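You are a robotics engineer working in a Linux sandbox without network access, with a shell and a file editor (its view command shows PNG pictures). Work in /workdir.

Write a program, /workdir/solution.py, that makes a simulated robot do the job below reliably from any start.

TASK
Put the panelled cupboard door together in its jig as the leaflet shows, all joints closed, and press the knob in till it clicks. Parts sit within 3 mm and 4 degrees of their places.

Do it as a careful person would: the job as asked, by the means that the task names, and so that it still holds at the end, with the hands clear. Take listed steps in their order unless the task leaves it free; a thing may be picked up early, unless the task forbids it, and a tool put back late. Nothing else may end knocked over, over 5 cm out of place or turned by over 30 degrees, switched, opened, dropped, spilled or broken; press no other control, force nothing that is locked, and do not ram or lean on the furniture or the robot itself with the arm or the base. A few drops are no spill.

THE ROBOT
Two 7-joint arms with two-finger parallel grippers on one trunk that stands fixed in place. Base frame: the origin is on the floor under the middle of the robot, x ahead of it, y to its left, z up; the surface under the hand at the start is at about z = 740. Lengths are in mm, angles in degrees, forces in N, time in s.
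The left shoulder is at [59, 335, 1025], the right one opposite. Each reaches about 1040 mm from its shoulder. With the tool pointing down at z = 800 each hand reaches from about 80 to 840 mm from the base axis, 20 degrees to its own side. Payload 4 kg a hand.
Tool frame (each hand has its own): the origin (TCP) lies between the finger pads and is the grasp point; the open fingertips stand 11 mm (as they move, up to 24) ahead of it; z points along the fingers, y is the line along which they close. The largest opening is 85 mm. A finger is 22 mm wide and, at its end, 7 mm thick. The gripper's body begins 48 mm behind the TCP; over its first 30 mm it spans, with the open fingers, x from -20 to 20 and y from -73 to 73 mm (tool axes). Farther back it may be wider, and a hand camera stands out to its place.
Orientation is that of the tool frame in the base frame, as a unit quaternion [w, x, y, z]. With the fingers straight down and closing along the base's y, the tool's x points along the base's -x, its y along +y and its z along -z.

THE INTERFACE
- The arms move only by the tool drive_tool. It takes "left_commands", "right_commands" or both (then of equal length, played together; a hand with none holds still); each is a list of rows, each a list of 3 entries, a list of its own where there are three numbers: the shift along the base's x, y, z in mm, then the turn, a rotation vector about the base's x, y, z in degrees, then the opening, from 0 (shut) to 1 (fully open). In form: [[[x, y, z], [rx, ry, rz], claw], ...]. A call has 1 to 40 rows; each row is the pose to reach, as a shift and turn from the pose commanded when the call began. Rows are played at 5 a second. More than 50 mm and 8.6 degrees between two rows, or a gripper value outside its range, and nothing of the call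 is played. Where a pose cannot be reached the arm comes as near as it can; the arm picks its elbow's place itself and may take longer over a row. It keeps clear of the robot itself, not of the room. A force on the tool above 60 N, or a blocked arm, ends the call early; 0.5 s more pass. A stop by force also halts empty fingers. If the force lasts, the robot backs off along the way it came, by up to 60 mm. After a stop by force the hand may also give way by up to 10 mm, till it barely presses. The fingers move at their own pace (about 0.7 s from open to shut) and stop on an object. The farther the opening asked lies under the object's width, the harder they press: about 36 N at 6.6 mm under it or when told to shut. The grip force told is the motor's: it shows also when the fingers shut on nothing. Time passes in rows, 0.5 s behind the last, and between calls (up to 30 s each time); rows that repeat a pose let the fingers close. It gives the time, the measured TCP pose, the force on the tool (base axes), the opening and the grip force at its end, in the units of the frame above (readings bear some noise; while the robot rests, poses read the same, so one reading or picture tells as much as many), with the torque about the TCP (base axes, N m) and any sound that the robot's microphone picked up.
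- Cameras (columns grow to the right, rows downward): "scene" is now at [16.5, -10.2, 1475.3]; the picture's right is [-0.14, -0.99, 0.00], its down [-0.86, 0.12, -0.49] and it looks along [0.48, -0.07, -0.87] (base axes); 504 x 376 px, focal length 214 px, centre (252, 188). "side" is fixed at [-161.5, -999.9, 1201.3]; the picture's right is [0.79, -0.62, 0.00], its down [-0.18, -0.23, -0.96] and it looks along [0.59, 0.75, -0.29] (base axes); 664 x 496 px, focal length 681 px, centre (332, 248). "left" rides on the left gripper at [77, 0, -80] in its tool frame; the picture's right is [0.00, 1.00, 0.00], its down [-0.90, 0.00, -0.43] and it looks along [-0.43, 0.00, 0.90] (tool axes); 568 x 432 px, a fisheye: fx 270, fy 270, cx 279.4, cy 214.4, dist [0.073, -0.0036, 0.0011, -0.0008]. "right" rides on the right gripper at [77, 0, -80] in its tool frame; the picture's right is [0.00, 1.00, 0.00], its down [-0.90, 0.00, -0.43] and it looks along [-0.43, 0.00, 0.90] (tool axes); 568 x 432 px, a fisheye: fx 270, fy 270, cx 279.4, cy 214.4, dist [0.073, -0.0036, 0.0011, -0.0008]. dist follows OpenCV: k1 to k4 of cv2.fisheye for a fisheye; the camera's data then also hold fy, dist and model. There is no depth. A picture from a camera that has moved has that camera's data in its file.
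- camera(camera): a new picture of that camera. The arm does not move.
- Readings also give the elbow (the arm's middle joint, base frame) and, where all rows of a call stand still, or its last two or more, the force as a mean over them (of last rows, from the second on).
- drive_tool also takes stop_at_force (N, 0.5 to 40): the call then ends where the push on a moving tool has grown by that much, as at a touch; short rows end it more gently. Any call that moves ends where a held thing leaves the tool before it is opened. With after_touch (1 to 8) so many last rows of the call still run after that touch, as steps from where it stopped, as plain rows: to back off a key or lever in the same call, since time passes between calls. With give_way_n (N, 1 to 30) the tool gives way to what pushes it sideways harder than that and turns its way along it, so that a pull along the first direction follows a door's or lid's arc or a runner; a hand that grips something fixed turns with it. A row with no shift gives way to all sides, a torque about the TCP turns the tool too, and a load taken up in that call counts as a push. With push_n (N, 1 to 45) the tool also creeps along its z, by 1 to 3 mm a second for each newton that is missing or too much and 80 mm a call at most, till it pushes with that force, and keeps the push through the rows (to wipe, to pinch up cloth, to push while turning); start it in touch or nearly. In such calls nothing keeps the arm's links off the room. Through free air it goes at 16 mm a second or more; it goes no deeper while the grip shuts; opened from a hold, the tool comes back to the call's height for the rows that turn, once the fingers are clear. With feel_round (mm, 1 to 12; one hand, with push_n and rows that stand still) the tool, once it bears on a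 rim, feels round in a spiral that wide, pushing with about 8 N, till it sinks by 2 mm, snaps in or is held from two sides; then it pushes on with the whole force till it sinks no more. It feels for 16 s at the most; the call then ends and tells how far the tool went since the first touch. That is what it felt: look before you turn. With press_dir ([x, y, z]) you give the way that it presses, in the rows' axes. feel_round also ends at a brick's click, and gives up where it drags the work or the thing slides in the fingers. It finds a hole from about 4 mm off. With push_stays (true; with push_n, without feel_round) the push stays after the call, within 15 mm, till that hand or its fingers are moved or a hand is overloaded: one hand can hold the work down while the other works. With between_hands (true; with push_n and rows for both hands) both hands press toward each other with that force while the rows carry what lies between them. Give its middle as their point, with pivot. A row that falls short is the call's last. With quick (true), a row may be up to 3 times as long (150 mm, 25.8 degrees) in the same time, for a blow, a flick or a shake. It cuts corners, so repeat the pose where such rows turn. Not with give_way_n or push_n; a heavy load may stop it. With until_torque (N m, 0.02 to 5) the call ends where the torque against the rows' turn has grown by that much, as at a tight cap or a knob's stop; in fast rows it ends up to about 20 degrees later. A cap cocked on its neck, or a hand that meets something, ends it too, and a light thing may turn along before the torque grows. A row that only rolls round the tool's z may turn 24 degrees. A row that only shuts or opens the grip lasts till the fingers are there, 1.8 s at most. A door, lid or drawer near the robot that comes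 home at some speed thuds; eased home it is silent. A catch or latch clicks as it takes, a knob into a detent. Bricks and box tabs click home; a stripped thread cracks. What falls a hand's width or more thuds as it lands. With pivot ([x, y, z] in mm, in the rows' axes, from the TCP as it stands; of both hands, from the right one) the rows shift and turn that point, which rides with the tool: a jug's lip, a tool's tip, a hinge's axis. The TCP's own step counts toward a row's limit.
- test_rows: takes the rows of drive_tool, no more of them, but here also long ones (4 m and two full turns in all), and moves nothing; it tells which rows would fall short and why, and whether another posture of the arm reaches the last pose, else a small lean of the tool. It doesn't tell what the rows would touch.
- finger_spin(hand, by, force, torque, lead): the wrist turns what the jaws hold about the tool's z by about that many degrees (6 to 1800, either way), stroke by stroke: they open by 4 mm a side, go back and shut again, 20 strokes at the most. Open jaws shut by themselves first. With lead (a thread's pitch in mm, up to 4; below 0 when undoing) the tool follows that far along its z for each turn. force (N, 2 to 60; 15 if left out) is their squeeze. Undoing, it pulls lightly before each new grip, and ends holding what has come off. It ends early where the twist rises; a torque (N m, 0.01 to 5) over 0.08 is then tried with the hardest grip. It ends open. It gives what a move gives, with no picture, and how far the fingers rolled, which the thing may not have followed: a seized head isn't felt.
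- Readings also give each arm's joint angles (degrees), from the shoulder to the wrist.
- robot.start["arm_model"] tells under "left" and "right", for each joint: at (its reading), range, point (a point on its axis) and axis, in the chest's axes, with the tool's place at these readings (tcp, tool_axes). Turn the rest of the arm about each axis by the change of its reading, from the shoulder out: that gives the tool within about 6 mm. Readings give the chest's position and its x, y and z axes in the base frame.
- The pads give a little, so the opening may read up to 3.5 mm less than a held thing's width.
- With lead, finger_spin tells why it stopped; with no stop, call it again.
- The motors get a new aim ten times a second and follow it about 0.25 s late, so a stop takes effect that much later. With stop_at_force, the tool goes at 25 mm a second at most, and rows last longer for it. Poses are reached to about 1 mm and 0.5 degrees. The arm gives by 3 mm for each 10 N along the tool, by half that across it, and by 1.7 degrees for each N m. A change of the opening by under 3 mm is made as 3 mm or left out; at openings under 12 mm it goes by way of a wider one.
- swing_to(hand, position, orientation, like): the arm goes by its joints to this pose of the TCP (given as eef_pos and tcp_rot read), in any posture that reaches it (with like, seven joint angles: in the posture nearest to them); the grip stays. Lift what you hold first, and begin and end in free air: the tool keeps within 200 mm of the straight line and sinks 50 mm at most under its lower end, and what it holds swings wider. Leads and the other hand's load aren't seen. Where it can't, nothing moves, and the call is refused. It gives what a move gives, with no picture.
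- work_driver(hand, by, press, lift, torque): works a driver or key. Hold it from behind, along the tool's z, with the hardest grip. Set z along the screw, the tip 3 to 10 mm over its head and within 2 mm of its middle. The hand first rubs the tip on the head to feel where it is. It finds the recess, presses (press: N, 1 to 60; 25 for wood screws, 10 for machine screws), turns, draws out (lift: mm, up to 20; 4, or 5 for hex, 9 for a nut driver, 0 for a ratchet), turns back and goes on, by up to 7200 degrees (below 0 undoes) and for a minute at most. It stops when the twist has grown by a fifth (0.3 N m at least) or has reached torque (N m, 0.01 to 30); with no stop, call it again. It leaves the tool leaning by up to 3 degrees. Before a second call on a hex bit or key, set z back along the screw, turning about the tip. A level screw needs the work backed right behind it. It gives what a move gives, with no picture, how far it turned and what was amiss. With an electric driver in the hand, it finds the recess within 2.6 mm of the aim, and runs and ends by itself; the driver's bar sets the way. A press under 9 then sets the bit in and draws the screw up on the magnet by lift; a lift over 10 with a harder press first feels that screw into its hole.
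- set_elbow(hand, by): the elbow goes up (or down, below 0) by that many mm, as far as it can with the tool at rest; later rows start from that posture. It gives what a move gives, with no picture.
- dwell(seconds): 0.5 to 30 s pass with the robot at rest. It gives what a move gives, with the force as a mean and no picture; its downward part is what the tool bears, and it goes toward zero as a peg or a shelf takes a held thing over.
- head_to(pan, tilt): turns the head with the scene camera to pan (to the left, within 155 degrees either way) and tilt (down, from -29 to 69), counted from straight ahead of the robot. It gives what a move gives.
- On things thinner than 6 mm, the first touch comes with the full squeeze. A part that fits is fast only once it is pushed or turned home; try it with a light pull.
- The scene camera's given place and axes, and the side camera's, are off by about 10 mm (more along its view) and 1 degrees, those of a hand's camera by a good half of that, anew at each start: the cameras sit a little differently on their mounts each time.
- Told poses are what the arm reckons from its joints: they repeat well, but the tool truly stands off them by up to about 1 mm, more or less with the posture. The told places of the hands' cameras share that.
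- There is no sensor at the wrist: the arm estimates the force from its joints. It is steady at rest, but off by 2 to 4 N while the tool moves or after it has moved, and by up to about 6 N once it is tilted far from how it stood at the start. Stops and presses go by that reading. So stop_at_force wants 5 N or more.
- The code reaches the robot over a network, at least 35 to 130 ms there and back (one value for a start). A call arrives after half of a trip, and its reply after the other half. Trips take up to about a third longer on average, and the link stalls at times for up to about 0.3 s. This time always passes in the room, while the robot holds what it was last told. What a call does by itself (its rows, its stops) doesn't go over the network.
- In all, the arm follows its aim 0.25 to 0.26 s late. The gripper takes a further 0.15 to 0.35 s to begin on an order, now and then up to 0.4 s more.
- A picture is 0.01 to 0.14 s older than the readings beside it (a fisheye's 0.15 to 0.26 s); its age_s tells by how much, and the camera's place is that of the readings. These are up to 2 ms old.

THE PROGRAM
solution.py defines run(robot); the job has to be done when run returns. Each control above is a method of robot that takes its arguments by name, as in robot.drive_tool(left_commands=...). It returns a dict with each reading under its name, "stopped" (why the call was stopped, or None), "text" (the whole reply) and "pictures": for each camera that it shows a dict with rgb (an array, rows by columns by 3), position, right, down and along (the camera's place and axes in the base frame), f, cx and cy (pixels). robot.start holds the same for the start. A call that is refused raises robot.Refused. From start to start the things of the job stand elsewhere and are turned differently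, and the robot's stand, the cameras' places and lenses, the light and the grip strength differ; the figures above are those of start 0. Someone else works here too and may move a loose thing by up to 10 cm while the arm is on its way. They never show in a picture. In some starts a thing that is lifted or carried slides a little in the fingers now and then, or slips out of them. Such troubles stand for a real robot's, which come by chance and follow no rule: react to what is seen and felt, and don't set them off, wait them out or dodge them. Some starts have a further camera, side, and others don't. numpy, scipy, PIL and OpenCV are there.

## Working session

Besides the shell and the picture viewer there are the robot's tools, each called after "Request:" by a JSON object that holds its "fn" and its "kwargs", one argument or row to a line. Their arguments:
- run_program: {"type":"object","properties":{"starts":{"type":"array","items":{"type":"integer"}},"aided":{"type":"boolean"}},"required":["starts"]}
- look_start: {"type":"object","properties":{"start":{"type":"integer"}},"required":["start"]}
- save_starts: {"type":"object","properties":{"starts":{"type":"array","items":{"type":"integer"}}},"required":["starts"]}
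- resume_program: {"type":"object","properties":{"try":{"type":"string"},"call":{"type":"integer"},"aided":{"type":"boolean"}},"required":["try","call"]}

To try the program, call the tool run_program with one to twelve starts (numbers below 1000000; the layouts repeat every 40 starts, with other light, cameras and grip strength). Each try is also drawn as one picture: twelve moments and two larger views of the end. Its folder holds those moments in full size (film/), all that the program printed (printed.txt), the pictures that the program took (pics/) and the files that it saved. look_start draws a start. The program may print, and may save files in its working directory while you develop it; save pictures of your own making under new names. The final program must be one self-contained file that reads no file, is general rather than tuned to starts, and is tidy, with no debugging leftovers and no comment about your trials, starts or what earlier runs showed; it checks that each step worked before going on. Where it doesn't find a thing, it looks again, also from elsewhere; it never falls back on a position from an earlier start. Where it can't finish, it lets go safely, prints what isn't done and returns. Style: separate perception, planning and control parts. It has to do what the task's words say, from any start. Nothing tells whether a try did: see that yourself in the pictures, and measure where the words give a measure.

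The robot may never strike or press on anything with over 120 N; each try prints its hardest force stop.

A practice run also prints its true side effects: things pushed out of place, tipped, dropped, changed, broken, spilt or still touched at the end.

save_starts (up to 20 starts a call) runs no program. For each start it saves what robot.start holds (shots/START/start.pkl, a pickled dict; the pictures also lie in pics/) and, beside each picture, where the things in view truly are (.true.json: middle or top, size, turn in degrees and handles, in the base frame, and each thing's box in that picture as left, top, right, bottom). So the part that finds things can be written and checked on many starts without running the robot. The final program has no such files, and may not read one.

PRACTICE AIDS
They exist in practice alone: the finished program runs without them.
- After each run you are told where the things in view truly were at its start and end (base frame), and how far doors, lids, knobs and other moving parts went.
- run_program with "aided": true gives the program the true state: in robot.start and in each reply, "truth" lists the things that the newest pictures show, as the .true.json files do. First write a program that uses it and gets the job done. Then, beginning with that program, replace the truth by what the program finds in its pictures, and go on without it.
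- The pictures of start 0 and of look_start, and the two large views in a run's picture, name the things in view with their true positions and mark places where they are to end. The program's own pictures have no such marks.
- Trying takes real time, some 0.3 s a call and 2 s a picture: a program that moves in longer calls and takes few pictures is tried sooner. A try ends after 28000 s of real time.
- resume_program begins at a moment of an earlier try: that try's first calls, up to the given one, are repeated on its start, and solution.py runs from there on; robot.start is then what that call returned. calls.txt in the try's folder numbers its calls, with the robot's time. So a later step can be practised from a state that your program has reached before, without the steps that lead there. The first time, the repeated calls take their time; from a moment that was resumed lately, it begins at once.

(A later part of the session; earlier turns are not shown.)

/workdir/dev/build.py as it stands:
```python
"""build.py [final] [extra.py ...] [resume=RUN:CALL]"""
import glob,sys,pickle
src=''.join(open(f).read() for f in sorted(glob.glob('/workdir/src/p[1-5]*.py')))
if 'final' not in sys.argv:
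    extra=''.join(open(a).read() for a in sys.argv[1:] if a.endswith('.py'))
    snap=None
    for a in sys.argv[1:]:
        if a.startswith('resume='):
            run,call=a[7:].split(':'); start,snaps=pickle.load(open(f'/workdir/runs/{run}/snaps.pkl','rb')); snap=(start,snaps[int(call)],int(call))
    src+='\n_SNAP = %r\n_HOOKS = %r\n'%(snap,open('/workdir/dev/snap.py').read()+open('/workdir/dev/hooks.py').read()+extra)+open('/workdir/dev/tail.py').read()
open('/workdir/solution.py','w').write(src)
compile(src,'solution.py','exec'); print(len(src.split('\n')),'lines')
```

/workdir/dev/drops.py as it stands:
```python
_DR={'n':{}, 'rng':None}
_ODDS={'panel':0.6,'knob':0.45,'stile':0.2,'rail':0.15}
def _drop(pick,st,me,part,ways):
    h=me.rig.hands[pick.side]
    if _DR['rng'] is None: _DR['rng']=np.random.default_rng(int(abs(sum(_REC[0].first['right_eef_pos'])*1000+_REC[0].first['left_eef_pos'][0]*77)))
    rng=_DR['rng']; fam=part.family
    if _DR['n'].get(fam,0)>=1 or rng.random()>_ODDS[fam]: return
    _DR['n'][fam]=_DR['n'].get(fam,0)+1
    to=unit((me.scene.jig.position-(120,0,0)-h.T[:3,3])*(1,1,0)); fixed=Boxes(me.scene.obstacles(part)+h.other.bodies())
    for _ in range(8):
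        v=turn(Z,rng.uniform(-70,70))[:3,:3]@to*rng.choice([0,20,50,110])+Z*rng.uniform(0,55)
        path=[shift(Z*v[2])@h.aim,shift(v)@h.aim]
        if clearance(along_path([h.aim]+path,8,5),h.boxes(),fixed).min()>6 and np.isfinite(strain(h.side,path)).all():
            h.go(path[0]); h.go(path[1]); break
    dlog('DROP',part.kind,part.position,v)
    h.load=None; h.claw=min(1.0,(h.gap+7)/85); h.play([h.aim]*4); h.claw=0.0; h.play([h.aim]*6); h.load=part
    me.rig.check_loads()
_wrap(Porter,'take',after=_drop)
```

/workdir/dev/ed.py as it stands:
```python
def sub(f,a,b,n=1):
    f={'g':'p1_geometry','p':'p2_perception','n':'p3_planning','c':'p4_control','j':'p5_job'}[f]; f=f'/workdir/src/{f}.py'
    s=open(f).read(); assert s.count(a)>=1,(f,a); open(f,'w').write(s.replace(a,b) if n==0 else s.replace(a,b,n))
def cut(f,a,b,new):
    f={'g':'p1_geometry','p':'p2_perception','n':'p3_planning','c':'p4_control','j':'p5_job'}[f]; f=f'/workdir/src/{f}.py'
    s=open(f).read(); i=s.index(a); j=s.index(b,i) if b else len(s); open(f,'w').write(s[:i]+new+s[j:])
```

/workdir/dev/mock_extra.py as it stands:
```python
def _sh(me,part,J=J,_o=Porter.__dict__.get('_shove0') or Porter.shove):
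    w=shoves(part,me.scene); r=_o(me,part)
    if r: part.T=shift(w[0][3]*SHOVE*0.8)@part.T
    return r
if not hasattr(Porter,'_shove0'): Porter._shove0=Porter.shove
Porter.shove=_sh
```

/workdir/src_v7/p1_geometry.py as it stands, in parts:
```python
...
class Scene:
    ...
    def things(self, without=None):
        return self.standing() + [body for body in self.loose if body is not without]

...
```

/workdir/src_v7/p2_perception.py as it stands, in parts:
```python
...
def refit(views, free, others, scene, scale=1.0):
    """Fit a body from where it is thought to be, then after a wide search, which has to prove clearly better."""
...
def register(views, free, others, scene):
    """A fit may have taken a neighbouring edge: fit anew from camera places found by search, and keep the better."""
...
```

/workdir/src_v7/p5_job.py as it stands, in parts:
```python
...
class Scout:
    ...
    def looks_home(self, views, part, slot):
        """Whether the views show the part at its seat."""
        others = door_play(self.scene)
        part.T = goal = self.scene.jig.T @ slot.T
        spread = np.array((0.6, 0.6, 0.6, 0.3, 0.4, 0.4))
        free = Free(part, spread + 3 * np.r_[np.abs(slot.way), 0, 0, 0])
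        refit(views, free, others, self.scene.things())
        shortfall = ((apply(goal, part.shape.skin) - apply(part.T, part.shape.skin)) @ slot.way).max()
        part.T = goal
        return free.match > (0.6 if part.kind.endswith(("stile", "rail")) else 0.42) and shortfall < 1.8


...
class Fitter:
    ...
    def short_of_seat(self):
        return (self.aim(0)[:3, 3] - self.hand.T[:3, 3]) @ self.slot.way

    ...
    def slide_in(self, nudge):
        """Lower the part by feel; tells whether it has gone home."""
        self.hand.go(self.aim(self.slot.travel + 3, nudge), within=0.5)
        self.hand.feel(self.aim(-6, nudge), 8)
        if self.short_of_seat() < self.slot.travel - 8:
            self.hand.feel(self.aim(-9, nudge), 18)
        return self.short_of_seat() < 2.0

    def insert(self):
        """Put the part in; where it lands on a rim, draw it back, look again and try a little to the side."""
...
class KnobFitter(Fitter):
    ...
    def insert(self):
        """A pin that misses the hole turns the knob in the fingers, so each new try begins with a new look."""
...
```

```bash
cd /workdir && cat src/p4_control.py; cat dev/hooks.py
```

```text
# =============================================================================
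# Control
# =============================================================================

class Refusal(Trouble):
    """The robot would not make a move."""


class Astray(Trouble):
    """A part is not where it was thought to be."""

    def __init__(self, part, message):
        super().__init__(message)
        self.part = part


class Slip(Astray):
    """A part has left the fingers."""


class Rig:
    """The robot's two hands and their latest readings."""

    def __init__(self, robot):
        self.robot = robot
        self.hands = {side: Hand(self, side) for side in (LEFT, RIGHT)}
        self.at_rest, self.clicks = False, 0
        self.read(robot.start)
        chest = pose(np.transpose(robot.start["chest axes"]), robot.start["chest position"])
        for hand in self.hands.values():
            hand.chain, hand.aim = Chain(robot.start["arm_model"][hand.name], chest, hand.T), hand.T

    def read(self, reply):
        for hand in self.hands.values():
            hand.read(reply)

    def call(self, control, **arguments):
        try:
            reply = getattr(self.robot, control)(**arguments)
        except self.robot.Refused as refusal:
            raise Refusal(f"{control} was refused: {refusal}") from refusal
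        if "left_eef_pos" in reply:
            self.read(reply)
            self.at_rest = control == "dwell"
            self.clicks += any(sound in str(reply.get("heard")) for sound in ("click", "snap"))
        return reply

    def rest(self):
        if not self.at_rest:
            self.call("dwell", seconds=0.5)
        self.check_loads()

    def check_loads(self, stopped=None):
        """Raise Slip if a hand has lost its part; where a stop says so, the fingers first get the time to shut."""
        if "left the tool" in str(stopped):
            self.call("dwell", seconds=2.0)
        for hand in self.hands.values():
            if hand.load and hand.gap < 2:
                part, hand.load = hand.load, None
                raise Slip(part, f"the {part.kind} slipped out of the {hand.name} hand")


def limb(start, end, radius):
    return obstacle("hand", frame(X + 0.01 * Y, end - start, start), span(radius), span(radius),
                    (-radius / 2, np.linalg.norm(end - start) + radius / 2))


class Hand:
    """One arm with its gripper and camera, and the part that it holds.

    T is the tool's pose as read, aim the pose last asked of it, held the load's pose in the tool.
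    """

    def __init__(self, rig, side):
        self.rig, self.side, self.name = rig, side, "left" if side == LEFT else "right"
        self.lens, self.claw = Lens(), 1.0
        self.chain = self.aim = self.load = self.grip = self.held = None

    @property
    def other(self):
        return self.rig.hands[-self.side]

    @property
    def free(self):
        return self.claw > 0

    def read(self, reply):
        w, x, y, z = reply[self.name + "_tcp_rot"]
        self.T = pose(Rotation.from_quat([x, y, z, w]).as_matrix(), reply[self.name + "_eef_pos"])
        self.gap = min(reply[self.name + "_finger_gap"], FULL_GAP)
        self.force = np.array(reply[self.name + "_contact_force"], float)
        self.joints = np.array(reply[self.name + "_joint angles"], float)
        self.elbow = np.array(reply[self.name + "_elbow"], float)
        if self.load:
            self.load.T = self.T @ self.held

    def gripper(self, T, own_view=False):
        return Body("hand", T, hand_shape(round(self.gap), own_view))

    def bodies(self, own_view=False):
        return [self.gripper(self.T, own_view), limb(wrists(self.T), self.elbow, 46),
                limb(self.elbow, shoulder(self.side), 48)]

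    def boxes(self):
        """The gripper and its load, in the tool's frame."""
        return Boxes([self.gripper(np.eye(4))] + ([self.load.at(self.held)] if self.load else []))

    def tool_for(self, T):
        """The tool pose that puts the held part at T."""
        return T @ inv(self.held)

    def look(self):
        self.rig.rest()
        picture = self.rig.call("camera", camera=self.name)["pictures"][self.name]
        return View(picture, self.lens, self.bodies(own_view=True) + self.other.bodies())

    # ---- Moves ----

    def rows(self, poses):
        steps = [step_between(self.aim, T) for T in poses]
        return {self.name + "_commands": [[move.tolist(), spin.tolist(), self.claw] for move, spin in steps]}

    def reaches(self, poses):
        return "fall short" not in self.rig.call("test_rows", **self.rows(poses))["text"]

    def move(self, goal, control, **arguments):
        """Call a control that takes this hand to a goal; tells why it stopped early, if it did."""
        stopped = self.rig.call(control, **arguments)["stopped"]
        if stopped and "stop_at_force" in arguments:
            way = step_between(self.aim, goal)[0]
            share = step_between(self.aim, self.T)[0] @ way / (way @ way + 1e-9)
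            self.aim = between(self.aim, goal, [share])[0]
        else:
            self.aim = self.T if stopped or distance(self.T, goal)[0] > 15 else goal
        self.rig.check_loads(stopped)
        return stopped

    def play(self, poses, **options):
        return self.move(poses[-1], "drive_tool", **self.rows(poses), **options)

    def check_arrival(self, stopped, goal, slack=8.0):
        length, angle = distance(self.T, goal)
        if stopped or length > slack or angle > slack / 2:
            raise Trouble(f"the {self.name} hand did not get through ({stopped or 'it fell short'})")

    def go(self, goal, within=2.5, slack=8.0):
        """Go straight through free air, and once take up what the arm then misses the goal by."""
        stopped = self.play(along_path([self.aim, goal], 25, 5))
        if not stopped and within < distance(self.T, goal)[0] < 12 and np.linalg.norm(self.force) < 12:
            self.aim = self.T
            stopped = self.play(along_path([self.aim, goal], 25, 5))
        self.check_arrival(stopped, goal, slack)

    def go_by(self, vector):
        self.go(shift(vector) @ self.aim)

    def back_off(self):
        self.go_by(-RETREAT * self.aim[:3, 2])

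    def swing(self, goal, posture):
        """Go to a pose by the joints; tells whether the robot would."""
        x, y, z, w = Rotation.from_matrix(goal[:3, :3]).as_quat().tolist()
        try:
            stopped = self.move(goal, "swing_to", hand=self.name, position=goal[:3, 3].tolist(),
                                orientation=[w, x, y, z], like=posture.tolist())
        except Refusal:
            return False
        self.check_arrival(stopped, goal)
        return True

    def feel(self, goal, force=8.0):
        """Go straight toward a pose till the push has grown by this force; tells whether it has."""
        rows = along_path([self.aim, goal], 4.0, 2.0)
        return any(self.play(piece, stop_at_force=force) for piece in np.array_split(rows, -(-len(rows) // 40)))

    def ease_to(self, goal, force=10.0):
        """Go to a pose by feel; tells whether the way was free.  The force is coarse, so one stop is not believed."""
        return any(not self.feel(goal, force) or distance(self.T, goal)[0] < 3 for _ in range(2))

    def press_till_click(self, way, room, most=26.0):
        """Push on step by step, while the other hand holds its place against it, up to this force or room.

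        Tells whether it has clicked.
        """
        holder, clicks = self.other, self.rig.clicks
        stand, start, force, aim = holder.T, self.T, self.force, holder.aim
        for _ in range(24):
            strayed, yielded = step_between(start, self.T)[0], step_between(stand, holder.T)[0]
            if self.rig.clicks > clicks or (force - self.force) @ way > most or (strayed - yielded) @ way > room:
                break
            goal = shift(1.5 * way - 0.7 * (strayed - way * (strayed @ way))) @ self.aim
            if self.with_other(goal, shift(np.clip(-yielded, -3, 3)) @ holder.aim):
                break
        self.with_other(self.T, aim)
        return self.rig.clicks > clicks

    def with_other(self, goal, others_goal):
        """Make a short step with both hands at once."""
        stopped = self.rig.call("drive_tool", **self.rows([goal] * 3), **self.other.rows([others_goal] * 3))["stopped"]
        self.aim, self.other.aim = (self.T, self.other.T) if stopped else (goal, others_goal)
        self.rig.check_loads(stopped)
        return stopped

    # ---- Fingers ----

    def open(self, gap):
        self.load = None
        if not (self.free and abs(gap - self.gap) < 3):
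            self.claw = float(min(gap, FULL_GAP) / FULL_GAP)
            self.play([self.aim] * 4)

    def shut(self, width):
        """Shut the fingers, and follow a thing that stands fast; tells whether they stopped on something this wide."""
        before, self.claw = self.T, 0.0
        self.play([self.aim] * 5)
        drawn = step_between(before, self.T)[0] @ self.T[:3, 1]
        if abs(drawn) > 0.6:
            self.go_by(drawn * self.T[:3, 1])
        return -4.0 < self.gap - width < 2.5

    def let_go(self):
        self.open(release_gap(self.grip))
        self.back_off()

    def carry(self, part, grip):
        """From now on the part rides with this hand, centred and squared up by the pads."""
        held = inv(self.T) @ part.T @ grip.T
        squared = frame(np.cross(Y, held[:3, 2]), held[:3, 2] * (1, 0, 1), held[:3, 3] * (1, 0, 1))
        self.load, self.grip, self.held = part, grip, squared @ inv(grip.T)
        part.T = self.T @ self.held


class Pilot:
    """Takes the hands through free air, clear of the scene and of each other."""

    def __init__(self, rig, scene):
        self.rig, self.scene, self.random = rig, scene, np.random.default_rng(0)

    def round_about(self, hand):
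        return Boxes(self.scene.obstacles(hand.load) + hand.other.bodies() + TRUNK)

    def step_out(self, hand):
        out = way_out(hand.side, hand.aim, hand.boxes(), self.round_about(hand))
        if out is not hand.aim and hand.reaches([out]):
            hand.go(out, slack=40)

    def set_gap(self, hand, gap):
        """Change an empty hand's opening, out in free air."""
        if abs(gap - hand.gap) >= 3:
            self.step_out(hand)
        hand.open(gap)

    def try_travel(self, hand, goal, then=(), later=None, persist=False):
        """Go to the goal, if there is a clear way, in a posture that reaches the further poses and suits a later one."""
        carried, fixed, laden = hand.boxes(), self.round_about(hand), hand.load is not None
        if clearance(goal, carried, fixed)[0] < 1:
            return False
        if hand.other.free and clearance(along_path([goal, goal, *then], 25, 15), carried, Boxes(hand.other.bodies())).min() < 20:
            return False
        gate = way_out(hand.side, goal, carried, fixed)
        choices = best_postures(hand.side, [gate, goal, *then], hand.joints, laden, later)
        airway = Airway(hand.chain, carried, fixed, laden, self.random)
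        choices = [q for q in choices if airway.clear(q[None], lambda tools: -20)[0]][:4]
        if choices:
            self.step_out(hand)
        brinks = [self.scene.jig.position[0] - BRINK + 70, None] if laden else [None]
        attempts = [(posture, brink, 12) for brink in brinks for posture in choices]
        for posture, brink, rounds in attempts + [(posture, None, 150) for posture in choices[:2 * persist]]:
            stops = airway.find(hand.joints, posture, brink, rounds)
            if stops and self.fly(hand, airway, stops, gate) and (gate is goal and not then or hand.reaches([goal, *then])):
                if gate is not goal:
                    hand.go(goal)
                return True
        return False

    def fly(self, hand, airway, stops, goal, halvings=2):
        """Swing through the postures to the goal; a swing that is too wide, or refused with a load, is halved."""
        for a, b in zip(stops, stops[1:]):
            T = goal if b is stops[-1] else hand.chain.forward(b[None])[0][0]
            if airway.too_wide(a, b):
                arrived = self.fly(hand, airway, [a, halfway(a, b), b], T, halvings)
            else:
                arrived = hand.swing(T, b) or airway.laden and halvings and self.fly(
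                    hand, airway, [a, halfway(a, b), b], T, halvings - 1)
            if not arrived:
                return False
        return True

    def reach(self, hand, goal, then=(), later=None):
        """As try_travel; failing that, with the other hand out of the way, and an empty one by way of home."""
        if self.try_travel(hand, goal, then, later):
            return True
        if hand.other.free:
            self.park(hand.other)
        return (self.try_travel(hand, goal, then, later, persist=True)
                or not hand.load and self.park(hand) and self.try_travel(hand, goal, then, later))

    def travel(self, hand, goal, then=()):
        if not self.reach(hand, goal, then):
            raise Trouble(f"the {hand.name} hand finds no way to {goal[:3, 3].round()}")

    def approach(self, ways, gap, start_of):
        """Bring a free hand to the start of the first of these (cost, side, tool pose, ...) ways that it gets to."""
        tried = []
        for _, side, tool, *rest in ways:
            if len(tried) < 5 and all(side != other or distance(tool, T)[1] > 22 for other, T in tried):
                tried.append((side, tool))
                hand = self.rig.hands[side]
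                self.set_gap(hand, gap)
                if self.reach(hand, start_of(tool), [tool]):
                    return hand, tool, *rest
        raise Trouble("no hand gets to its place")

    def park(self, hand):
        return distance(hand.T, home(hand.side))[0] < 20 or self.try_travel(hand, home(hand.side), persist=True)

    def view_of(self, points, toward, away, hands=None, cone=40, reserved=()):
        """A list with one view of the points from about this direction and distance; empty if none is had.

        Whichever free hand is best placed takes it; it stays clear of the reserved bodies.
        """
        posts = []
        for hand in [hand for hand in hands or self.rig.hands.values() if hand.free]:
            busy = [] if hand.other.free else hand.other.bodies()
            fixed = Boxes(self.scene.obstacles() + busy + list(reserved) + TRUNK)
            posts += [(cost, hand.side, T) for cost, T in viewpoints(
                hand.side, hand.T, points, toward, away, self.scene.things() + busy[:1], fixed, cone)]
        for _, side, T in sorted(posts, key=lambda post: post[0])[:6]:
            hand = self.rig.hands[side]
            self.set_gap(hand, FULL_GAP)
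            if self.try_travel(hand, T) or hand.other.free and self.park(hand.other) and self.try_travel(hand, T):
                return [hand.look()]
        return []
_FR=[None]
_wrap(_G,'fit',before=lambda v,f,*a,**k: _FR.__setitem__(0,f))
_wrap(_G,'calibrate',lambda r,s,v,j,l: dlog('calibrate %.2f'%r,len(v),j.position,_rv(j.T),[x.mount for x in l]))
_wrap(Scout,'take_stock',lambda r,s,me,*a: [dlog('  stock',b.kind,b.position,b.T[:3,0],b.T[:3,1]) for b in me.scene.loose]+[dlog('  clutter',[(b.position[:2].round().tolist(),b.shape.boxes[0,1].round().tolist()) for b in me.scene.clutter])])
_wrap(_G,'groove_depth',lambda r,s,*a: dlog('  groove %.2f'%r))
_wrap(_G,'likeliest',lambda r,s,v,g,t,*a: g[0][0].kind=='knob' and dlog('  likeliest',g[0][0].kind,r.position if r else None))
_wrap(Joiner,'install',before=lambda me,pl: dlog('INSTALL',pl[0].slot.name,'%.1f'%pl[0].cost))
_wrap(Porter,'lay_down',before=lambda me,h,g: dlog('LAY',h.load.kind,g[:3,3],g[:3,0]))
_wrap(Porter,'hand_over',before=lambda me,h,p: dlog('HANDOVER',p.meeting[:3,3],p.meeting[:3,0],p.pick.grip.T[:3,3],p.grip.T[:3,3]))
_wrap(Scout,'measure_load',before=lambda me,h,*a,**k: h.held.copy(),after=lambda r,s,me,h,v,*a,**k: dlog('  load',len(v),'moved(tool)',(h.held@inv(s))[:3,3],_rv(h.held@inv(s)),'match %.2f %.2f'%(_FR[0][0].match,_FR[0][0].proof),_FR[0][0].count,'err',_FR[0][0].error[:3],'cam',[np.abs(x.offset[:3]).max().round(1).item() for x in v],'rest',[round(f.match,2) for f in _FR[0][1:]]))
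_wrap(Scout,'check_place',before=lambda me,p,*a: p.T.copy(),after=lambda r,s,me,p,*a: dlog('  place',*step_between(s,p.T),'match %.2f'%_FR[0][0].match,_FR[0][0].count))
_wrap(Hand,'feel',before=lambda h,*a: h.T.copy(),after=lambda r,s,h,g,*a: dlog('  feel',h.name,a,r,'went',h.T[:3,3]-s[:3,3],'left',g[:3,3]-h.T[:3,3],'F',h.force))
_wrap(Fitter,'short_of_seat',after=lambda r,*a: dlog('  short %.2f'%r))
_wrap(Trouble,'__init__',before=lambda me,*a: dlog('TROUBLE',*a,'(last fit %.2f %d)'%(_FR[0][0].match,_FR[0][0].count) if _FR[0] else ''))
_wrap(Pilot,'try_travel',after=lambda r,s,me,h,g,*a,**k: r or dlog('  no way',h.name,h.T[:3,3].round(),g[:3,3].round(),g[:3,2]))
_wrap(Pilot,'view_of',after=lambda r,s,me,p,t,*a,**k: dlog('  post',r and unit(r[0].T[:3,3]-np.atleast_2d(p).mean(0)),unit(t)))
def _sw(r,s,h,g,q):
    e=np.abs(h.joints-q).max()
    if e>15: dlog('  swing off',h.name,q.round(),h.joints.round())
_wrap(Hand,'swing',after=_sw)
_wrap(Porter,'take',before=lambda me,p,o: dlog('TAKE',p.kind,p.position,o[0][0].side,'cost %.1f'%o[0][0].cost,'toolz',o[0][0].tool(p)[:3,2],'w %.0f'%o[0][0].grip.width,'open %.0f'%o[0][0].opening,'rough'*o[0][0].grip.rough),after=lambda r,s,me,p,o: dlog('  taken option',[x[0] for x in o].index(r),'gap',me.rig.hands[r.side].gap,me.rig.hands[r.side].joints.round()))
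_wrap(Scout,'looks_home',after=lambda r,s,me,v,p,sl: dlog('  looks_home',r,_FR[0][0].value,'%.2f'%_FR[0][0].match,_FR[0][0].count))
_wrap(Closer,'close',after=lambda r,s,me,p,sl,v: dlog('CLOSED',sl.name))
_wrap(Closer,'push',before=lambda me,p,sl: dlog('PUSH',sl.name))
_wrap(Hand,'shut',after=lambda r,s,h,w: dlog('  shut',h.name,'%.1f'%w,h.gap,h.force))
_wrap(Hand,'with_other',after=lambda r,s,h,*a: dlog('  press',h.T[:3,3],h.force,h.other.T[:3,3],h.other.force))

_wrap(Porter,'shove',before=lambda me,p: dlog('SHOVE',p.kind,p.position))
_wrap(Pilot,'approach',after=lambda r,s,*a: dlog('  approach',r[0].name,r[1][:3,3],r[1][:3,2],r[1][:3,1],*r[2:]))
_wrap(_G,'find_stray',after=lambda r,s,v,k,p,*a: dlog('STRAY',k,p[:2],r and (r.position,r.T[2,:3])))
_wrap(KnobFitter,'probe',after=lambda r,s,me,n: dlog('  probe',np.round(n,1),r,me.hand.T[:3,3],me.hand.force,me.helper.T[:3,3],me.helper.force))
_wrap(_G,'presence',after=lambda r,s,v,b,t: (r<PRESENT.get(b.family,0)+0.12 or b.kind=='panel') and r>0.3 and dlog('    presence',b.kind,b.position.round(),'%.2f'%r))
```

```bash
cd /workdir && python - <<'E'
import sys; sys.path.insert(0,'dev')
from ed import *
sub('j',"return self.short_of_seat() < 2.0","return self.short_of_seat() < 3.0")
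sub('j',"""        refit(views, free, others, self.scene.things())
        shortfall""","""        refit(views, free, others, self.scene.things())
        register(views, free, others, self.scene.things())
        shortfall""")
E
python dev/build.py && time python dev/mock.py "[0,5,28]" 2>&1 | tail -15
```

```text
3024 lines
0 clock 596 swings 96 cpu 23 lays ['knob'] hand 2 noway 4 nopost 0 costs ['2.5', '0.0', '0.5', '0.9', '0.0', '0.1', '2.2', '0.0'] [] 
5 clock 585 swings 93 cpu 19 lays ['knob'] hand 2 noway 4 nopost 0 costs ['2.0', '0.0', '0.5', '0.7', '0.0', '0.1', '2.5', '0.0'] [] 
28 clock 633 swings 102 cpu 26 lays ['knob'] hand 2 noway 4 nopost 0 costs ['2.0', '0.3', '0.8', '1.6', '0.0', '0.0', '2.2', '0.0'] [] 
real	1m11.753s
user	1m9.826s
sys	0m1.038s
```

```bash
cd /workdir && python dev/build.py dev/drops.py
```

```text
3024 lines
```

Request:
{"fn": "run_program", "kwargs": {
  "starts": [121,124,126,127,129,130,133,135,137,139,142,146],
  "aided": true
}}

```text
start 121: the program ran to its end; ended at 2729 s after 1574 calls; force stops 0; side effects: pd knob on the floor; picture: runs/029_start121/film.png
truly, at the start (base frame, mm): plain oak stile middle [538.0, 342.0, 750.0], turned -7.0 degrees; drilled oak stile middle [630.0, 222.0, 750.0], turned 7.0 degrees; oak end rail middle [508.0, -170.0, 750.0], turned 86.0 degrees; oak end rail middle [380.0, -195.0, 750.0], turned 178.0 degrees; oak double grooved rail middle [457.0, -48.0, 750.0], turned 9.0 degrees; raised ash panel middle [613.0, -265.0, 808.0], turned -90.0 degrees; raised ash panel middle [683.0, -265.0, 808.0], turned -90.0 degrees; turned walnut knob middle [566.0, 140.0, 758.0], turned -119.0 degrees; yellow duster middle [573.0, -447.0, 765.0], its own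 corners [[450.0, -504.0, 761.0], [402.0, -438.0, 761.0], [698.0, -387.0, 774.0], [745.0, -459.0, 761.0]], 37% lying open; polished walnut board middle [573.0, -447.0, 750.0], turned -90.0 degrees
truly, at the end (base frame, mm): plain oak stile middle [618.0, 10.0, 770.0], turned -90.0 degrees; drilled oak stile middle [618.0, 10.0, 916.0], turned 90.0 degrees; oak end rail middle [618.0, 142.0, 843.0], turned -89.0 degrees; oak end rail middle [619.0, -122.0, 843.0], turned 90.0 degrees; oak double grooved rail middle [618.0, 10.0, 843.0], turned 90.0 degrees; raised ash panel middle [618.0, -57.0, 842.0], turned -90.0 degrees; raised ash panel middle [618.0, 75.0, 842.0], turned -90.0 degrees; turned walnut knob middle [404.0, -77.0, 12.0], turned -179.0 degrees; yellow duster middle [573.0, -447.0, 765.0], its own corners [[450.0, -504.0, 761.0], [402.0, -438.0, 761.0], [698.0, -387.0, 774.0], [745.0, -459.0, 761.0]], 37% lying open; polished walnut board middle [573.0, -447.0, 750.0], turned -90.0 degrees
Looking again, since the plain stile slipped out of the left hand.
Looking again, since the end rail slipped out of the right hand.
Looking again, since the panel slipped out of the right hand.
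Looking again, since the knob slipped out of the left hand.
Looking again, since no knob can be found.
Looking again, since the knob slipped out of the left hand.
Looking again, since no knob can be found.
Looking again, since no knob can be found.
Looking again, since no knob can be found.
Looking again, since no knob can be found.
Giving up, since no knob can be found.
Not done: knob.

start 124: the program ran to its end; ended at 1505 s after 882 calls; force stops 0; side effects: none; picture: runs/029_start124/film.png
truly, at the start (base frame, mm): plain oak stile middle [695.0, 339.0, 750.0], turned -7.0 degrees; drilled oak stile middle [734.0, 242.0, 750.0], turned -3.0 degrees; oak end rail middle [546.0, 35.0, 750.0], turned 131.0 degrees; oak end rail middle [581.0, -296.0, 750.0], turned -82.0 degrees; oak double grooved rail middle [569.0, -148.0, 750.0], turned 36.0 degrees; raised ash panel middle [713.0, -265.0, 808.0], turned -90.0 degrees; raised ash panel middle [783.0, -265.0, 808.0], turned -90.0 degrees; turned walnut knob middle [525.0, 250.0, 751.0], turned 171.0 degrees; yellow duster middle [673.0, -447.0, 765.0], its own corners [[550.0, -504.0, 761.0], [502.0, -439.0, 761.0], [798.0, -387.0, 774.0], [845.0, -459.0, 761.0]], 37% lying open; polished walnut board middle [673.0, -447.0, 750.0], turned -90.0 degrees
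truly, at the end (base frame, mm): plain oak stile middle [718.0, 10.0, 770.0], turned -90.0 degrees; drilled oak stile middle [719.0, 9.0, 916.0], turned 90.0 degrees; oak end rail middle [719.0, 141.0, 843.0], turned -90.0 degrees; oak end rail middle [718.0, -123.0, 843.0], turned 90.0 degrees; oak double grooved rail middle [718.0, 9.0, 843.0], turned 90.0 degrees; raised ash panel middle [718.0, -57.0, 842.0], turned -90.0 degrees; raised ash panel middle [719.0, 75.0, 842.0], turned -90.0 degrees; turned walnut knob middle [699.0, 75.0, 919.0], turned 90.0 degrees; yellow duster middle [673.0, -447.0, 765.0], its own corners [[550.0, -504.0, 761.0], [502.0, -439.0, 761.0], [798.0, -387.0, 774.0], [845.0, -459.0, 761.0]], 37% lying open; polished walnut board middle [673.0, -447.0, 750.0], turned -90.0 degrees
Looking again, since the panel slipped out of the right hand.
Looking again, since the knob slipped out of the left hand.
The door is together and its knob is in.

start 126: the program ran to its end; ended at 2611 s after 1523 calls; force stops 0; side effects: pd knob on the floor; picture: runs/029_start126/film.png
truly, at the start (base frame, mm): plain oak stile middle [569.0, 285.0, 750.0], turned -1.0 degrees; drilled oak stile middle [575.0, 198.0, 750.0], turned 176.0 degrees; oak end rail middle [828.0, -105.0, 750.0], turned -176.0 degrees; oak end rail middle [518.0, -240.0, 750.0], turned 7.0 degrees; oak double grooved rail middle [497.0, -70.0, 750.0], turned 174.0 degrees; raised ash panel middle [663.0, -315.0, 808.0], turned -90.0 degrees; raised ash panel middle [733.0, -315.0, 808.0], turned -90.0 degrees; turned walnut knob middle [582.0, -68.0, 751.0], turned -67.0 degrees; yellow duster middle [623.0, -497.0, 765.0], its own corners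 [[500.0, -554.0, 761.0], [452.0, -488.0, 761.0], [748.0, -437.0, 774.0], [795.0, -509.0, 761.0]], 37% lying open; polished walnut board middle [623.0, -497.0, 750.0], turned -90.0 degrees
truly, at the end (base frame, mm): plain oak stile middle [668.0, -40.0, 770.0], turned 90.0 degrees; drilled oak stile middle [669.0, -40.0, 916.0], turned 90.0 degrees; oak end rail middle [669.0, -172.0, 843.0], turned 90.0 degrees; oak end rail middle [669.0, 92.0, 843.0], turned -90.0 degrees; oak double grooved rail middle [669.0, -40.0, 843.0], turned 90.0 degrees; raised ash panel middle [668.0, 25.0, 842.0], turned -90.0 degrees; raised ash panel middle [669.0, -107.0, 842.0], turned -90.0 degrees; turned walnut knob middle [139.0, -285.0, 12.0], turned 158.0 degrees; yellow duster middle [623.0, -497.0, 765.0], its own corners [[500.0, -554.0, 761.0], [452.0, -488.0, 761.0], [748.0, -437.0, 774.0], [795.0, -509.0, 761.0]], 37% lying open; polished walnut board middle [623.0, -497.0, 750.0], turned -90.0 degrees
Looking again, since the end rail slipped out of the right hand.
Looking again, since the middle rail slipped out of the right hand.
Looking again, since the right panel does not go in.
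Looking again, since the knob slipped out of the right hand.
Looking again, since the knob slipped out of the right hand.
Looking again, since no knob can be found.
Looking again, since no knob can be found.
Looking again, since no knob can be found.
Looking again, since no knob can be found.
Looking again, since no knob can be found.
Giving up, since no knob can be found.
Not done: knob.

start 127: the program ran to its end; ended at 1148 s after 704 calls; force stops 0; side effects: none; picture: runs/029_start127/film.png
truly, at the start (base frame, mm): plain oak stile middle [612.0, 334.0, 750.0], turned 159.0 degrees; drilled oak stile middle [582.0, 184.0, 750.0], turned 178.0 degrees; oak end rail middle [773.0, -62.0, 750.0], turned -11.0 degrees; oak end rail middle [541.0, -302.0, 750.0], turned -178.0 degrees; oak double grooved rail middle [446.0, -123.0, 750.0], turned 55.0 degrees; raised ash panel middle [613.0, -315.0, 808.0], turned -90.0 degrees; raised ash panel middle [683.0, -315.0, 808.0], turned -90.0 degrees; turned walnut knob middle [551.0, 55.0, 751.0], turned 71.0 degrees; yellow duster middle [573.0, -497.0, 765.0], its own corners [[450.0, -554.0, 761.0], [402.0, -488.0, 761.0], [698.0, -437.0, 774.0], [745.0, -509.0, 761.0]], 37% lying open; polished walnut board middle [573.0, -497.0, 750.0], turned -90.0 degrees
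truly, at the end (base frame, mm): plain oak stile middle [618.0, -40.0, 770.0], turned 90.0 degrees; drilled oak stile middle [582.0, 184.0, 750.0], turned 178.0 degrees; oak end rail middle [617.0, 92.0, 843.0], turned -90.0 degrees; oak end rail middle [618.0, -172.0, 843.0], turned 90.0 degrees; oak double grooved rail middle [618.0, -40.0, 843.0], turned 91.0 degrees; raised ash panel middle [606.0, -314.0, 770.0], turned -90.0 degrees; raised ash panel middle [618.0, -106.0, 842.0], turned -90.0 degrees; turned walnut knob middle [489.0, -20.0, 751.0], turned 34.0 degrees; yellow duster middle [573.0, -497.0, 765.0], its own corners [[450.0, -554.0, 761.0], [402.0, -488.0, 761.0], [698.0, -437.0, 774.0], [745.0, -509.0, 761.0]], 37% lying open; polished walnut board middle [573.0, -497.0, 750.0], turned -90.0 degrees
Looking again, since the panel slipped out of the right hand.
Looking again, since the panel is stuck.
Looking again, since the panel is stuck.
Looking again, since the panel is stuck.
Looking again, since the panel is stuck.
Looking again, since the panel is stuck.
Looking again, since the panel is stuck.
Giving up, since the panel is stuck.
Not done: left panel, top stile, knob.

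start 129: the program ran to its end; ended at 1963 s after 1162 calls; force stops 0; side effects: none; picture: runs/029_start129/film.png
truly, at the start (base frame, mm): plain oak stile middle [634.0, 310.0, 750.0], turned 21.0 degrees; drilled oak stile middle [596.0, 196.0, 750.0], turned -179.0 degrees; oak end rail middle [446.0, -278.0, 750.0], turned -118.0 degrees; oak end rail middle [472.0, -115.0, 750.0], turned 40.0 degrees; oak double grooved rail middle [796.0, -145.0, 750.0], turned 21.0 degrees; raised ash panel middle [613.0, -315.0, 808.0], turned -90.0 degrees; raised ash panel middle [683.0, -315.0, 808.0], turned -90.0 degrees; turned walnut knob middle [677.0, -2.0, 751.0], turned 31.0 degrees; yellow duster middle [573.0, -497.0, 765.0], its own corners [[450.0, -554.0, 761.0], [402.0, -488.0, 761.0], [698.0, -437.0, 774.0], [745.0, -509.0, 761.0]], 37% lying open; polished walnut board middle [573.0, -497.0, 750.0], turned -90.0 degrees; leaflet middle [937.0, -10.0, 953.0], turned -90.0 degrees
truly, at the end (base frame, mm): plain oak stile middle [618.0, -40.0, 770.0], turned -90.0 degrees; drilled oak stile middle [618.0, -41.0, 916.0], turned 90.0 degrees; oak end rail middle [618.0, -172.0, 843.0], turned 90.0 degrees; oak end rail middle [617.0, 92.0, 843.0], turned -89.0 degrees; oak double grooved rail middle [618.0, -40.0, 843.0], turned 90.0 degrees; raised ash panel middle [618.0, -106.0, 842.0], turned -90.0 degrees; raised ash panel middle [618.0, 25.0, 842.0], turned -90.0 degrees; turned walnut knob middle [598.0, 25.0, 919.0], turned 90.0 degrees; yellow duster middle [573.0, -497.0, 765.0], its own corners [[450.0, -554.0, 761.0], [402.0, -488.0, 761.0], [698.0, -437.0, 774.0], [745.0, -509.0, 761.0]], 37% lying open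; polished walnut board middle [573.0, -497.0, 750.0], turned -90.0 degrees
Looking again, since the end rail slipped out of the right hand.
Looking again, since the end rail is not where it should be.
Looking again, since the panel slipped out of the right hand.
Looking again, since the panel is stuck.
Looking again, since the left hand did not get through (it fell short).
Looking again, since the panel is not where it should be.
Looking again, since the drilled stile slipped out of the left hand.
Looking again, since the drilled stile slipped out of the left hand.
Looking again, since the drilled stile slipped out of the left hand.
Looking again, since the knob slipped out of the right hand.
The door is together and its knob is in.

start 130: the program ran to its end; ended at 1182 s after 732 calls; force stops 0; side effects: none; picture: runs/029_start130/film.png
truly, at the start (base frame, mm): plain oak stile middle [500.0, 260.0, 750.0], turned 22.0 degrees; drilled oak stile middle [558.0, 137.0, 750.0], turned -6.0 degrees; oak end rail middle [460.0, -178.0, 750.0], turned 118.0 degrees; oak end rail middle [524.0, -338.0, 750.0], turned 3.0 degrees; oak double grooved rail middle [779.0, -101.0, 750.0], turned 1.0 degrees; raised ash panel middle [613.0, -365.0, 808.0], turned -90.0 degrees; raised ash panel middle [683.0, -365.0, 808.0], turned -90.0 degrees; turned walnut knob middle [492.0, -58.0, 751.0], turned 149.0 degrees; yellow duster middle [573.0, -547.0, 765.0], its own corners [[450.0, -604.0, 761.0], [402.0, -538.0, 761.0], [698.0, -487.0, 774.0], [745.0, -559.0, 761.0]], 37% lying open; polished walnut board middle [573.0, -547.0, 750.0], turned -90.0 degrees
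truly, at the end (base frame, mm): plain oak stile middle [618.0, -90.0, 770.0], turned 90.0 degrees; drilled oak stile middle [558.0, 137.0, 750.0], turned -6.0 degrees; oak end rail middle [617.0, 42.0, 843.0], turned -90.0 degrees; oak end rail middle [618.0, -222.0, 843.0], turned 90.0 degrees; oak double grooved rail middle [618.0, -90.0, 843.0], turned -90.0 degrees; raised ash panel middle [618.0, -156.0, 842.0], turned -90.0 degrees; raised ash panel middle [769.0, -317.0, 747.0], turned -91.0 degrees; turned walnut knob middle [492.0, -58.0, 751.0], turned 149.0 degrees; yellow duster middle [573.0, -547.0, 765.0], its own corners [[450.0, -604.0, 761.0], [402.0, -538.0, 761.0], [698.0, -487.0, 774.0], [745.0, -559.0, 761.0]], 37% lying open; polished walnut board middle [573.0, -547.0, 750.0], turned -90.0 degrees
Looking again, since the panel slipped out of the right hand.
Looking again, since the panel is stuck.
Looking again, since the panel is stuck.
Looking again, since the panel is stuck.
Looking again, since the right hand did not get through (it fell short).
Looking again, since the panel is stuck.
Looking again, since the panel is stuck.
Giving up, since the panel is stuck.
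Not done: left panel, top stile, knob.

start 133: the program ran to its end; ended at 1240 s after 723 calls; force stops 0; side effects: none; picture: runs/029_start133/film.png
truly, at the start (base frame, mm): plain oak stile middle [650.0, 293.0, 750.0], turned 178.0 degrees; drilled oak stile middle [808.0, 174.0, 750.0], turned 169.0 degrees; oak end rail middle [570.0, -207.0, 750.0], turned 95.0 degrees; oak end rail middle [573.0, -335.0, 750.0], turned -87.0 degrees; oak double grooved rail middle [554.0, -267.0, 750.0], turned -88.0 degrees; raised ash panel middle [713.0, -315.0, 808.0], turned -90.0 degrees; raised ash panel middle [783.0, -315.0, 808.0], turned -90.0 degrees; turned walnut knob middle [624.0, -93.0, 751.0], turned -115.0 degrees; yellow duster middle [673.0, -497.0, 765.0], its own corners [[550.0, -554.0, 761.0], [502.0, -488.0, 761.0], [798.0, -437.0, 774.0], [845.0, -509.0, 761.0]], 37% lying open
truly, at the end (base frame, mm): plain oak stile middle [718.0, -40.0, 770.0], turned 90.0 degrees; drilled oak stile middle [718.0, -40.0, 916.0], turned 90.0 degrees; oak end rail middle [719.0, 92.0, 843.0], turned -90.0 degrees; oak end rail middle [718.0, -172.0, 843.0], turned 89.0 degrees; oak double grooved rail middle [718.0, -40.0, 843.0], turned 89.0 degrees; raised ash panel middle [718.0, 25.0, 842.0], turned -91.0 degrees; raised ash panel middle [718.0, -106.0, 842.0], turned -91.0 degrees; turned walnut knob middle [699.0, 26.0, 919.0], turned -90.0 degrees; yellow duster middle [673.0, -497.0, 765.0], its own corners [[550.0, -554.0, 761.0], [502.0, -488.0, 761.0], [798.0, -437.0, 774.0], [845.0, -509.0, 761.0]], 37% lying open; polished walnut board middle [673.0, -497.0, 750.0], turned -90.0 degrees
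Looking again, since the plain stile slipped out of the left hand.
Looking again, since the panel slipped out of the right hand.
The door is together and its knob is in.

start 135: the program ran to its end; ended at 1435 s after 864 calls; force stops 0; side effects: none; picture: runs/029_start135/film.png
truly, at the start (base frame, mm): plain oak stile middle [608.0, 372.0, 750.0], turned 16.0 degrees; drilled oak stile middle [577.0, 256.0, 750.0], turned -9.0 degrees; oak end rail middle [551.0, -64.0, 750.0], turned 175.0 degrees; oak end rail middle [526.0, -294.0, 750.0], turned -72.0 degrees; oak double grooved rail middle [468.0, -100.0, 750.0], turned -177.0 degrees; raised ash panel middle [663.0, -265.0, 808.0], turned -90.0 degrees; raised ash panel middle [733.0, -265.0, 808.0], turned -90.0 degrees; turned walnut knob middle [605.0, 66.0, 751.0], turned -136.0 degrees; yellow duster middle [623.0, -447.0, 765.0], its own corners [[500.0, -504.0, 761.0], [452.0, -438.0, 761.0], [748.0, -387.0, 774.0], [795.0, -459.0, 761.0]], 37% lying open; polished walnut board middle [623.0, -447.0, 750.0], turned -90.0 degrees
truly, at the end (base frame, mm): plain oak stile middle [668.0, 10.0, 770.0], turned 90.0 degrees; drilled oak stile middle [668.0, 10.0, 916.0], turned 90.0 degrees; oak end rail middle [668.0, 142.0, 843.0], turned -90.0 degrees; oak end rail middle [668.0, -122.0, 843.0], turned 90.0 degrees; oak double grooved rail middle [668.0, 10.0, 843.0], turned -91.0 degrees; raised ash panel middle [668.0, 77.0, 842.0], turned -90.0 degrees; raised ash panel middle [668.0, -57.0, 842.0], turned -90.0 degrees; turned walnut knob middle [512.0, -42.0, 761.0], turned -67.0 degrees; yellow duster middle [623.0, -447.0, 765.0], its own corners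 [[500.0, -504.0, 761.0], [452.0, -438.0, 761.0], [748.0, -387.0, 774.0], [795.0, -459.0, 761.0]], 37% lying open; polished walnut board middle [623.0, -447.0, 750.0], turned -90.0 degrees
Looking again, since the knob slipped out of the right hand.
Looking again, since no knob can be taken.
Looking again, since no knob can be taken.
Looking again, since no knob can be taken.
Looking again, since no knob can be taken.
Looking again, since no knob can be taken.
Looking again, since no knob can be taken.
Giving up, since no knob can be taken.
Not done: knob.

start 137: the program ran to its end; ended at 1204 s after 754 calls; force stops 0; side effects: none; picture: runs/029_start137/film.png
truly, at the start (base frame, mm): plain oak stile middle [559.0, 247.0, 750.0], turned -175.0 degrees; drilled oak stile middle [612.0, 132.0, 750.0], turned -5.0 degrees; oak end rail middle [380.0, -9.0, 750.0], turned -173.0 degrees; oak end rail middle [501.0, -249.0, 750.0], turned 6.0 degrees; oak double grooved rail middle [412.0, -268.0, 750.0], turned -18.0 degrees; raised ash panel middle [613.0, -365.0, 808.0], turned -90.0 degrees; raised ash panel middle [683.0, -365.0, 808.0], turned -90.0 degrees; turned walnut knob middle [764.0, -63.0, 751.0], turned 16.0 degrees; yellow duster middle [573.0, -547.0, 765.0], its own corners [[450.0, -604.0, 761.0], [402.0, -538.0, 761.0], [698.0, -487.0, 774.0], [745.0, -559.0, 761.0]], 37% lying open; polished walnut board middle [573.0, -547.0, 750.0], turned -90.0 degrees
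truly, at the end (base frame, mm): plain oak stile middle [618.0, -90.0, 770.0], turned -90.0 degrees; drilled oak stile middle [618.0, -90.0, 916.0], turned 90.0 degrees; oak end rail middle [618.0, 42.0, 843.0], turned -90.0 degrees; oak end rail middle [618.0, -222.0, 843.0], turned 90.0 degrees; oak double grooved rail middle [618.0, -90.0, 843.0], turned -90.0 degrees; raised ash panel middle [618.0, -23.0, 842.0], turned -90.0 degrees; raised ash panel middle [618.0, -156.0, 842.0], turned -90.0 degrees; turned walnut knob middle [599.0, -24.0, 919.0], turned 90.0 degrees; yellow duster middle [573.0, -547.0, 765.0], its own corners [[450.0, -604.0, 761.0], [402.0, -538.0, 761.0], [698.0, -487.0, 774.0], [745.0, -559.0, 761.0]], 37% lying open; polished walnut board middle [573.0, -547.0, 750.0], turned -90.0 degrees
Looking again, since the knob slipped out of the right hand.
Looking again, since the knob is not where it should be.
Looking again, since the end rail slipped out of the right hand.
The door is together and its knob is in.

start 139: the program ran to its end; ended at 1460 s after 795 calls; force stops 0; side effects: none; picture: runs/029_start139/film.png
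truly, at the start (base frame, mm): plain oak stile middle [704.0, 387.0, 750.0], turned 5.0 degrees; drilled oak stile middle [627.0, 273.0, 750.0], turned 9.0 degrees; oak end rail middle [456.0, -98.0, 750.0], turned 49.0 degrees; oak end rail middle [451.0, -292.0, 750.0], turned -108.0 degrees; oak double grooved rail middle [763.0, -97.0, 750.0], turned -33.0 degrees; raised ash panel middle [613.0, -265.0, 808.0], turned -90.0 degrees; raised ash panel middle [683.0, -265.0, 808.0], turned -90.0 degrees; turned walnut knob middle [421.0, 53.0, 751.0], turned -54.0 degrees
truly, at the end (base frame, mm): plain oak stile middle [618.0, 10.0, 770.0], turned -90.0 degrees; drilled oak stile middle [627.0, 273.0, 750.0], turned 9.0 degrees; oak end rail middle [618.0, -122.0, 843.0], turned 89.0 degrees; oak end rail middle [618.0, 142.0, 843.0], turned -90.0 degrees; oak double grooved rail middle [618.0, 10.0, 843.0], turned 90.0 degrees; raised ash panel middle [619.0, 75.0, 842.0], turned -90.0 degrees; raised ash panel middle [748.0, -2.0, 747.0], turned 0.0 degrees; turned walnut knob middle [421.0, 53.0, 751.0], turned -54.0 degrees; yellow duster middle [573.0, -447.0, 765.0], its own corners [[450.0, -504.0, 761.0], [402.0, -439.0, 761.0], [698.0, -387.0, 774.0], [745.0, -459.0, 761.0]], 37% lying open; polished walnut board middle [573.0, -447.0, 750.0], turned -90.0 degrees
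Looking again, since the panel slipped out of the right hand.
Looking again, since the panel is stuck.
Looking again, since the left hand did not get through (it fell short).
Looking again, since the right hand did not get through (it fell short).
Looking again, since the right hand did not get through (it fell short).
Looking again, since the right hand did not get through (it fell short).
Looking again, since the panel is stuck.
Giving up, since the right hand did not get through (it fell short).
Not done: right panel, top stile, knob.

start 142: the program ran to its end; ended at 1808 s after 1063 calls; force stops 0; side effects: none; picture: runs/029_start142/film.png
truly, at the start (base frame, mm): plain oak stile middle [697.0, 390.0, 750.0], turned 172.0 degrees; drilled oak stile middle [585.0, 271.0, 750.0], turned 2.0 degrees; oak end rail middle [586.0, 24.0, 750.0], turned 13.0 degrees; oak end rail middle [530.0, -264.0, 750.0], turned -99.0 degrees; oak double grooved rail middle [516.0, -105.0, 750.0], turned -75.0 degrees; raised ash panel middle [663.0, -215.0, 808.0], turned -90.0 degrees; raised ash panel middle [733.0, -215.0, 808.0], turned -90.0 degrees; turned walnut knob middle [735.0, 187.0, 751.0], turned -147.0 degrees; yellow duster middle [623.0, -397.0, 765.0], its own corners [[500.0, -454.0, 761.0], [452.0, -388.0, 761.0], [748.0, -337.0, 774.0], [795.0, -409.0, 761.0]], 37% lying open; polished walnut board middle [623.0, -397.0, 750.0], turned -90.0 degrees
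truly, at the end (base frame, mm): plain oak stile middle [668.0, 61.0, 770.0], turned 90.0 degrees; drilled oak stile middle [585.0, 271.0, 750.0], turned 2.0 degrees; oak end rail middle [667.0, 193.0, 843.0], turned -90.0 degrees; oak end rail middle [666.0, -146.0, 790.0], turned -90.0 degrees; oak double grooved rail middle [668.0, 61.0, 843.0], turned 90.0 degrees; raised ash panel middle [756.0, -27.0, 751.0], turned 180.0 degrees; raised ash panel middle [668.0, -5.0, 842.0], turned -90.0 degrees; turned walnut knob middle [471.0, -4.0, 751.0], turned -153.0 degrees; yellow duster middle [623.0, -397.0, 765.0], its own corners [[500.0, -454.0, 761.0], [452.0, -388.0, 761.0], [748.0, -337.0, 774.0], [795.0, -409.0, 761.0]], 37% lying open; polished walnut board middle [623.0, -397.0, 750.0], turned -90.0 degrees
Looking again, since the panel cannot be made out in the hand.
Looking again, since the right panel does not go in.
Looking again, since no panel can be taken.
Looking again, since no panel can be taken.
Looking again, since no panel can be taken.
Looking again, since no panel can be taken.
Giving up, since no panel can be taken.
Not done: left panel, top stile, knob.

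start 146: the program ran to its end; ended at 1167 s after 694 calls; force stops 0; side effects: none; picture: runs/029_start146/film.png
truly, at the start (base frame, mm): plain oak stile middle [665.0, 241.0, 750.0], turned 9.0 degrees; drilled oak stile middle [654.0, 152.0, 750.0], turned 1.0 degrees; oak end rail middle [572.0, -122.0, 750.0], turned -89.0 degrees; oak end rail middle [587.0, -361.0, 750.0], turned -66.0 degrees; oak double grooved rail middle [547.0, -260.0, 750.0], turned 108.0 degrees; raised ash panel middle [713.0, -365.0, 808.0], turned -90.0 degrees; raised ash panel middle [783.0, -365.0, 808.0], turned -90.0 degrees; turned walnut knob middle [485.0, -32.0, 751.0], turned 92.0 degrees; yellow duster middle [673.0, -547.0, 765.0], its own corners [[550.0, -604.0, 761.0], [502.0, -538.0, 761.0], [798.0, -487.0, 774.0], [845.0, -559.0, 761.0]], 37% lying open
truly, at the end (base frame, mm): plain oak stile middle [718.0, -89.0, 770.0], turned -90.0 degrees; drilled oak stile middle [654.0, 152.0, 750.0], turned 1.0 degrees; oak end rail middle [718.0, -221.0, 843.0], turned 90.0 degrees; oak end rail middle [718.0, 43.0, 843.0], turned -91.0 degrees; oak double grooved rail middle [715.0, -74.0, 846.0], turned -90.0 degrees; raised ash panel middle [779.0, -163.0, 769.0], turned -168.0 degrees; raised ash panel middle [718.0, -156.0, 842.0], turned 90.0 degrees; turned walnut knob middle [485.0, -32.0, 751.0], turned 92.0 degrees; yellow duster middle [673.0, -547.0, 765.0], its own corners [[550.0, -604.0, 761.0], [502.0, -538.0, 761.0], [798.0, -487.0, 774.0], [845.0, -559.0, 761.0]], 37% lying open; polished walnut board middle [673.0, -547.0, 750.0], turned -90.0 degrees
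Looking again, since the fingers did not get hold of the end rail.
Looking again, since the end rail slipped out of the right hand.
Looking again, since the panel slipped out of the right hand.
Looking again, since no panel can be taken.
Looking again, since no panel can be taken.
Looking again, since no panel can be taken.
Looking again, since no panel can be taken.
Looking again, since no panel can be taken.
Looking again, since no panel can be taken.
Giving up, since no panel can be taken.
Not done: left panel, top stile, knob.
```

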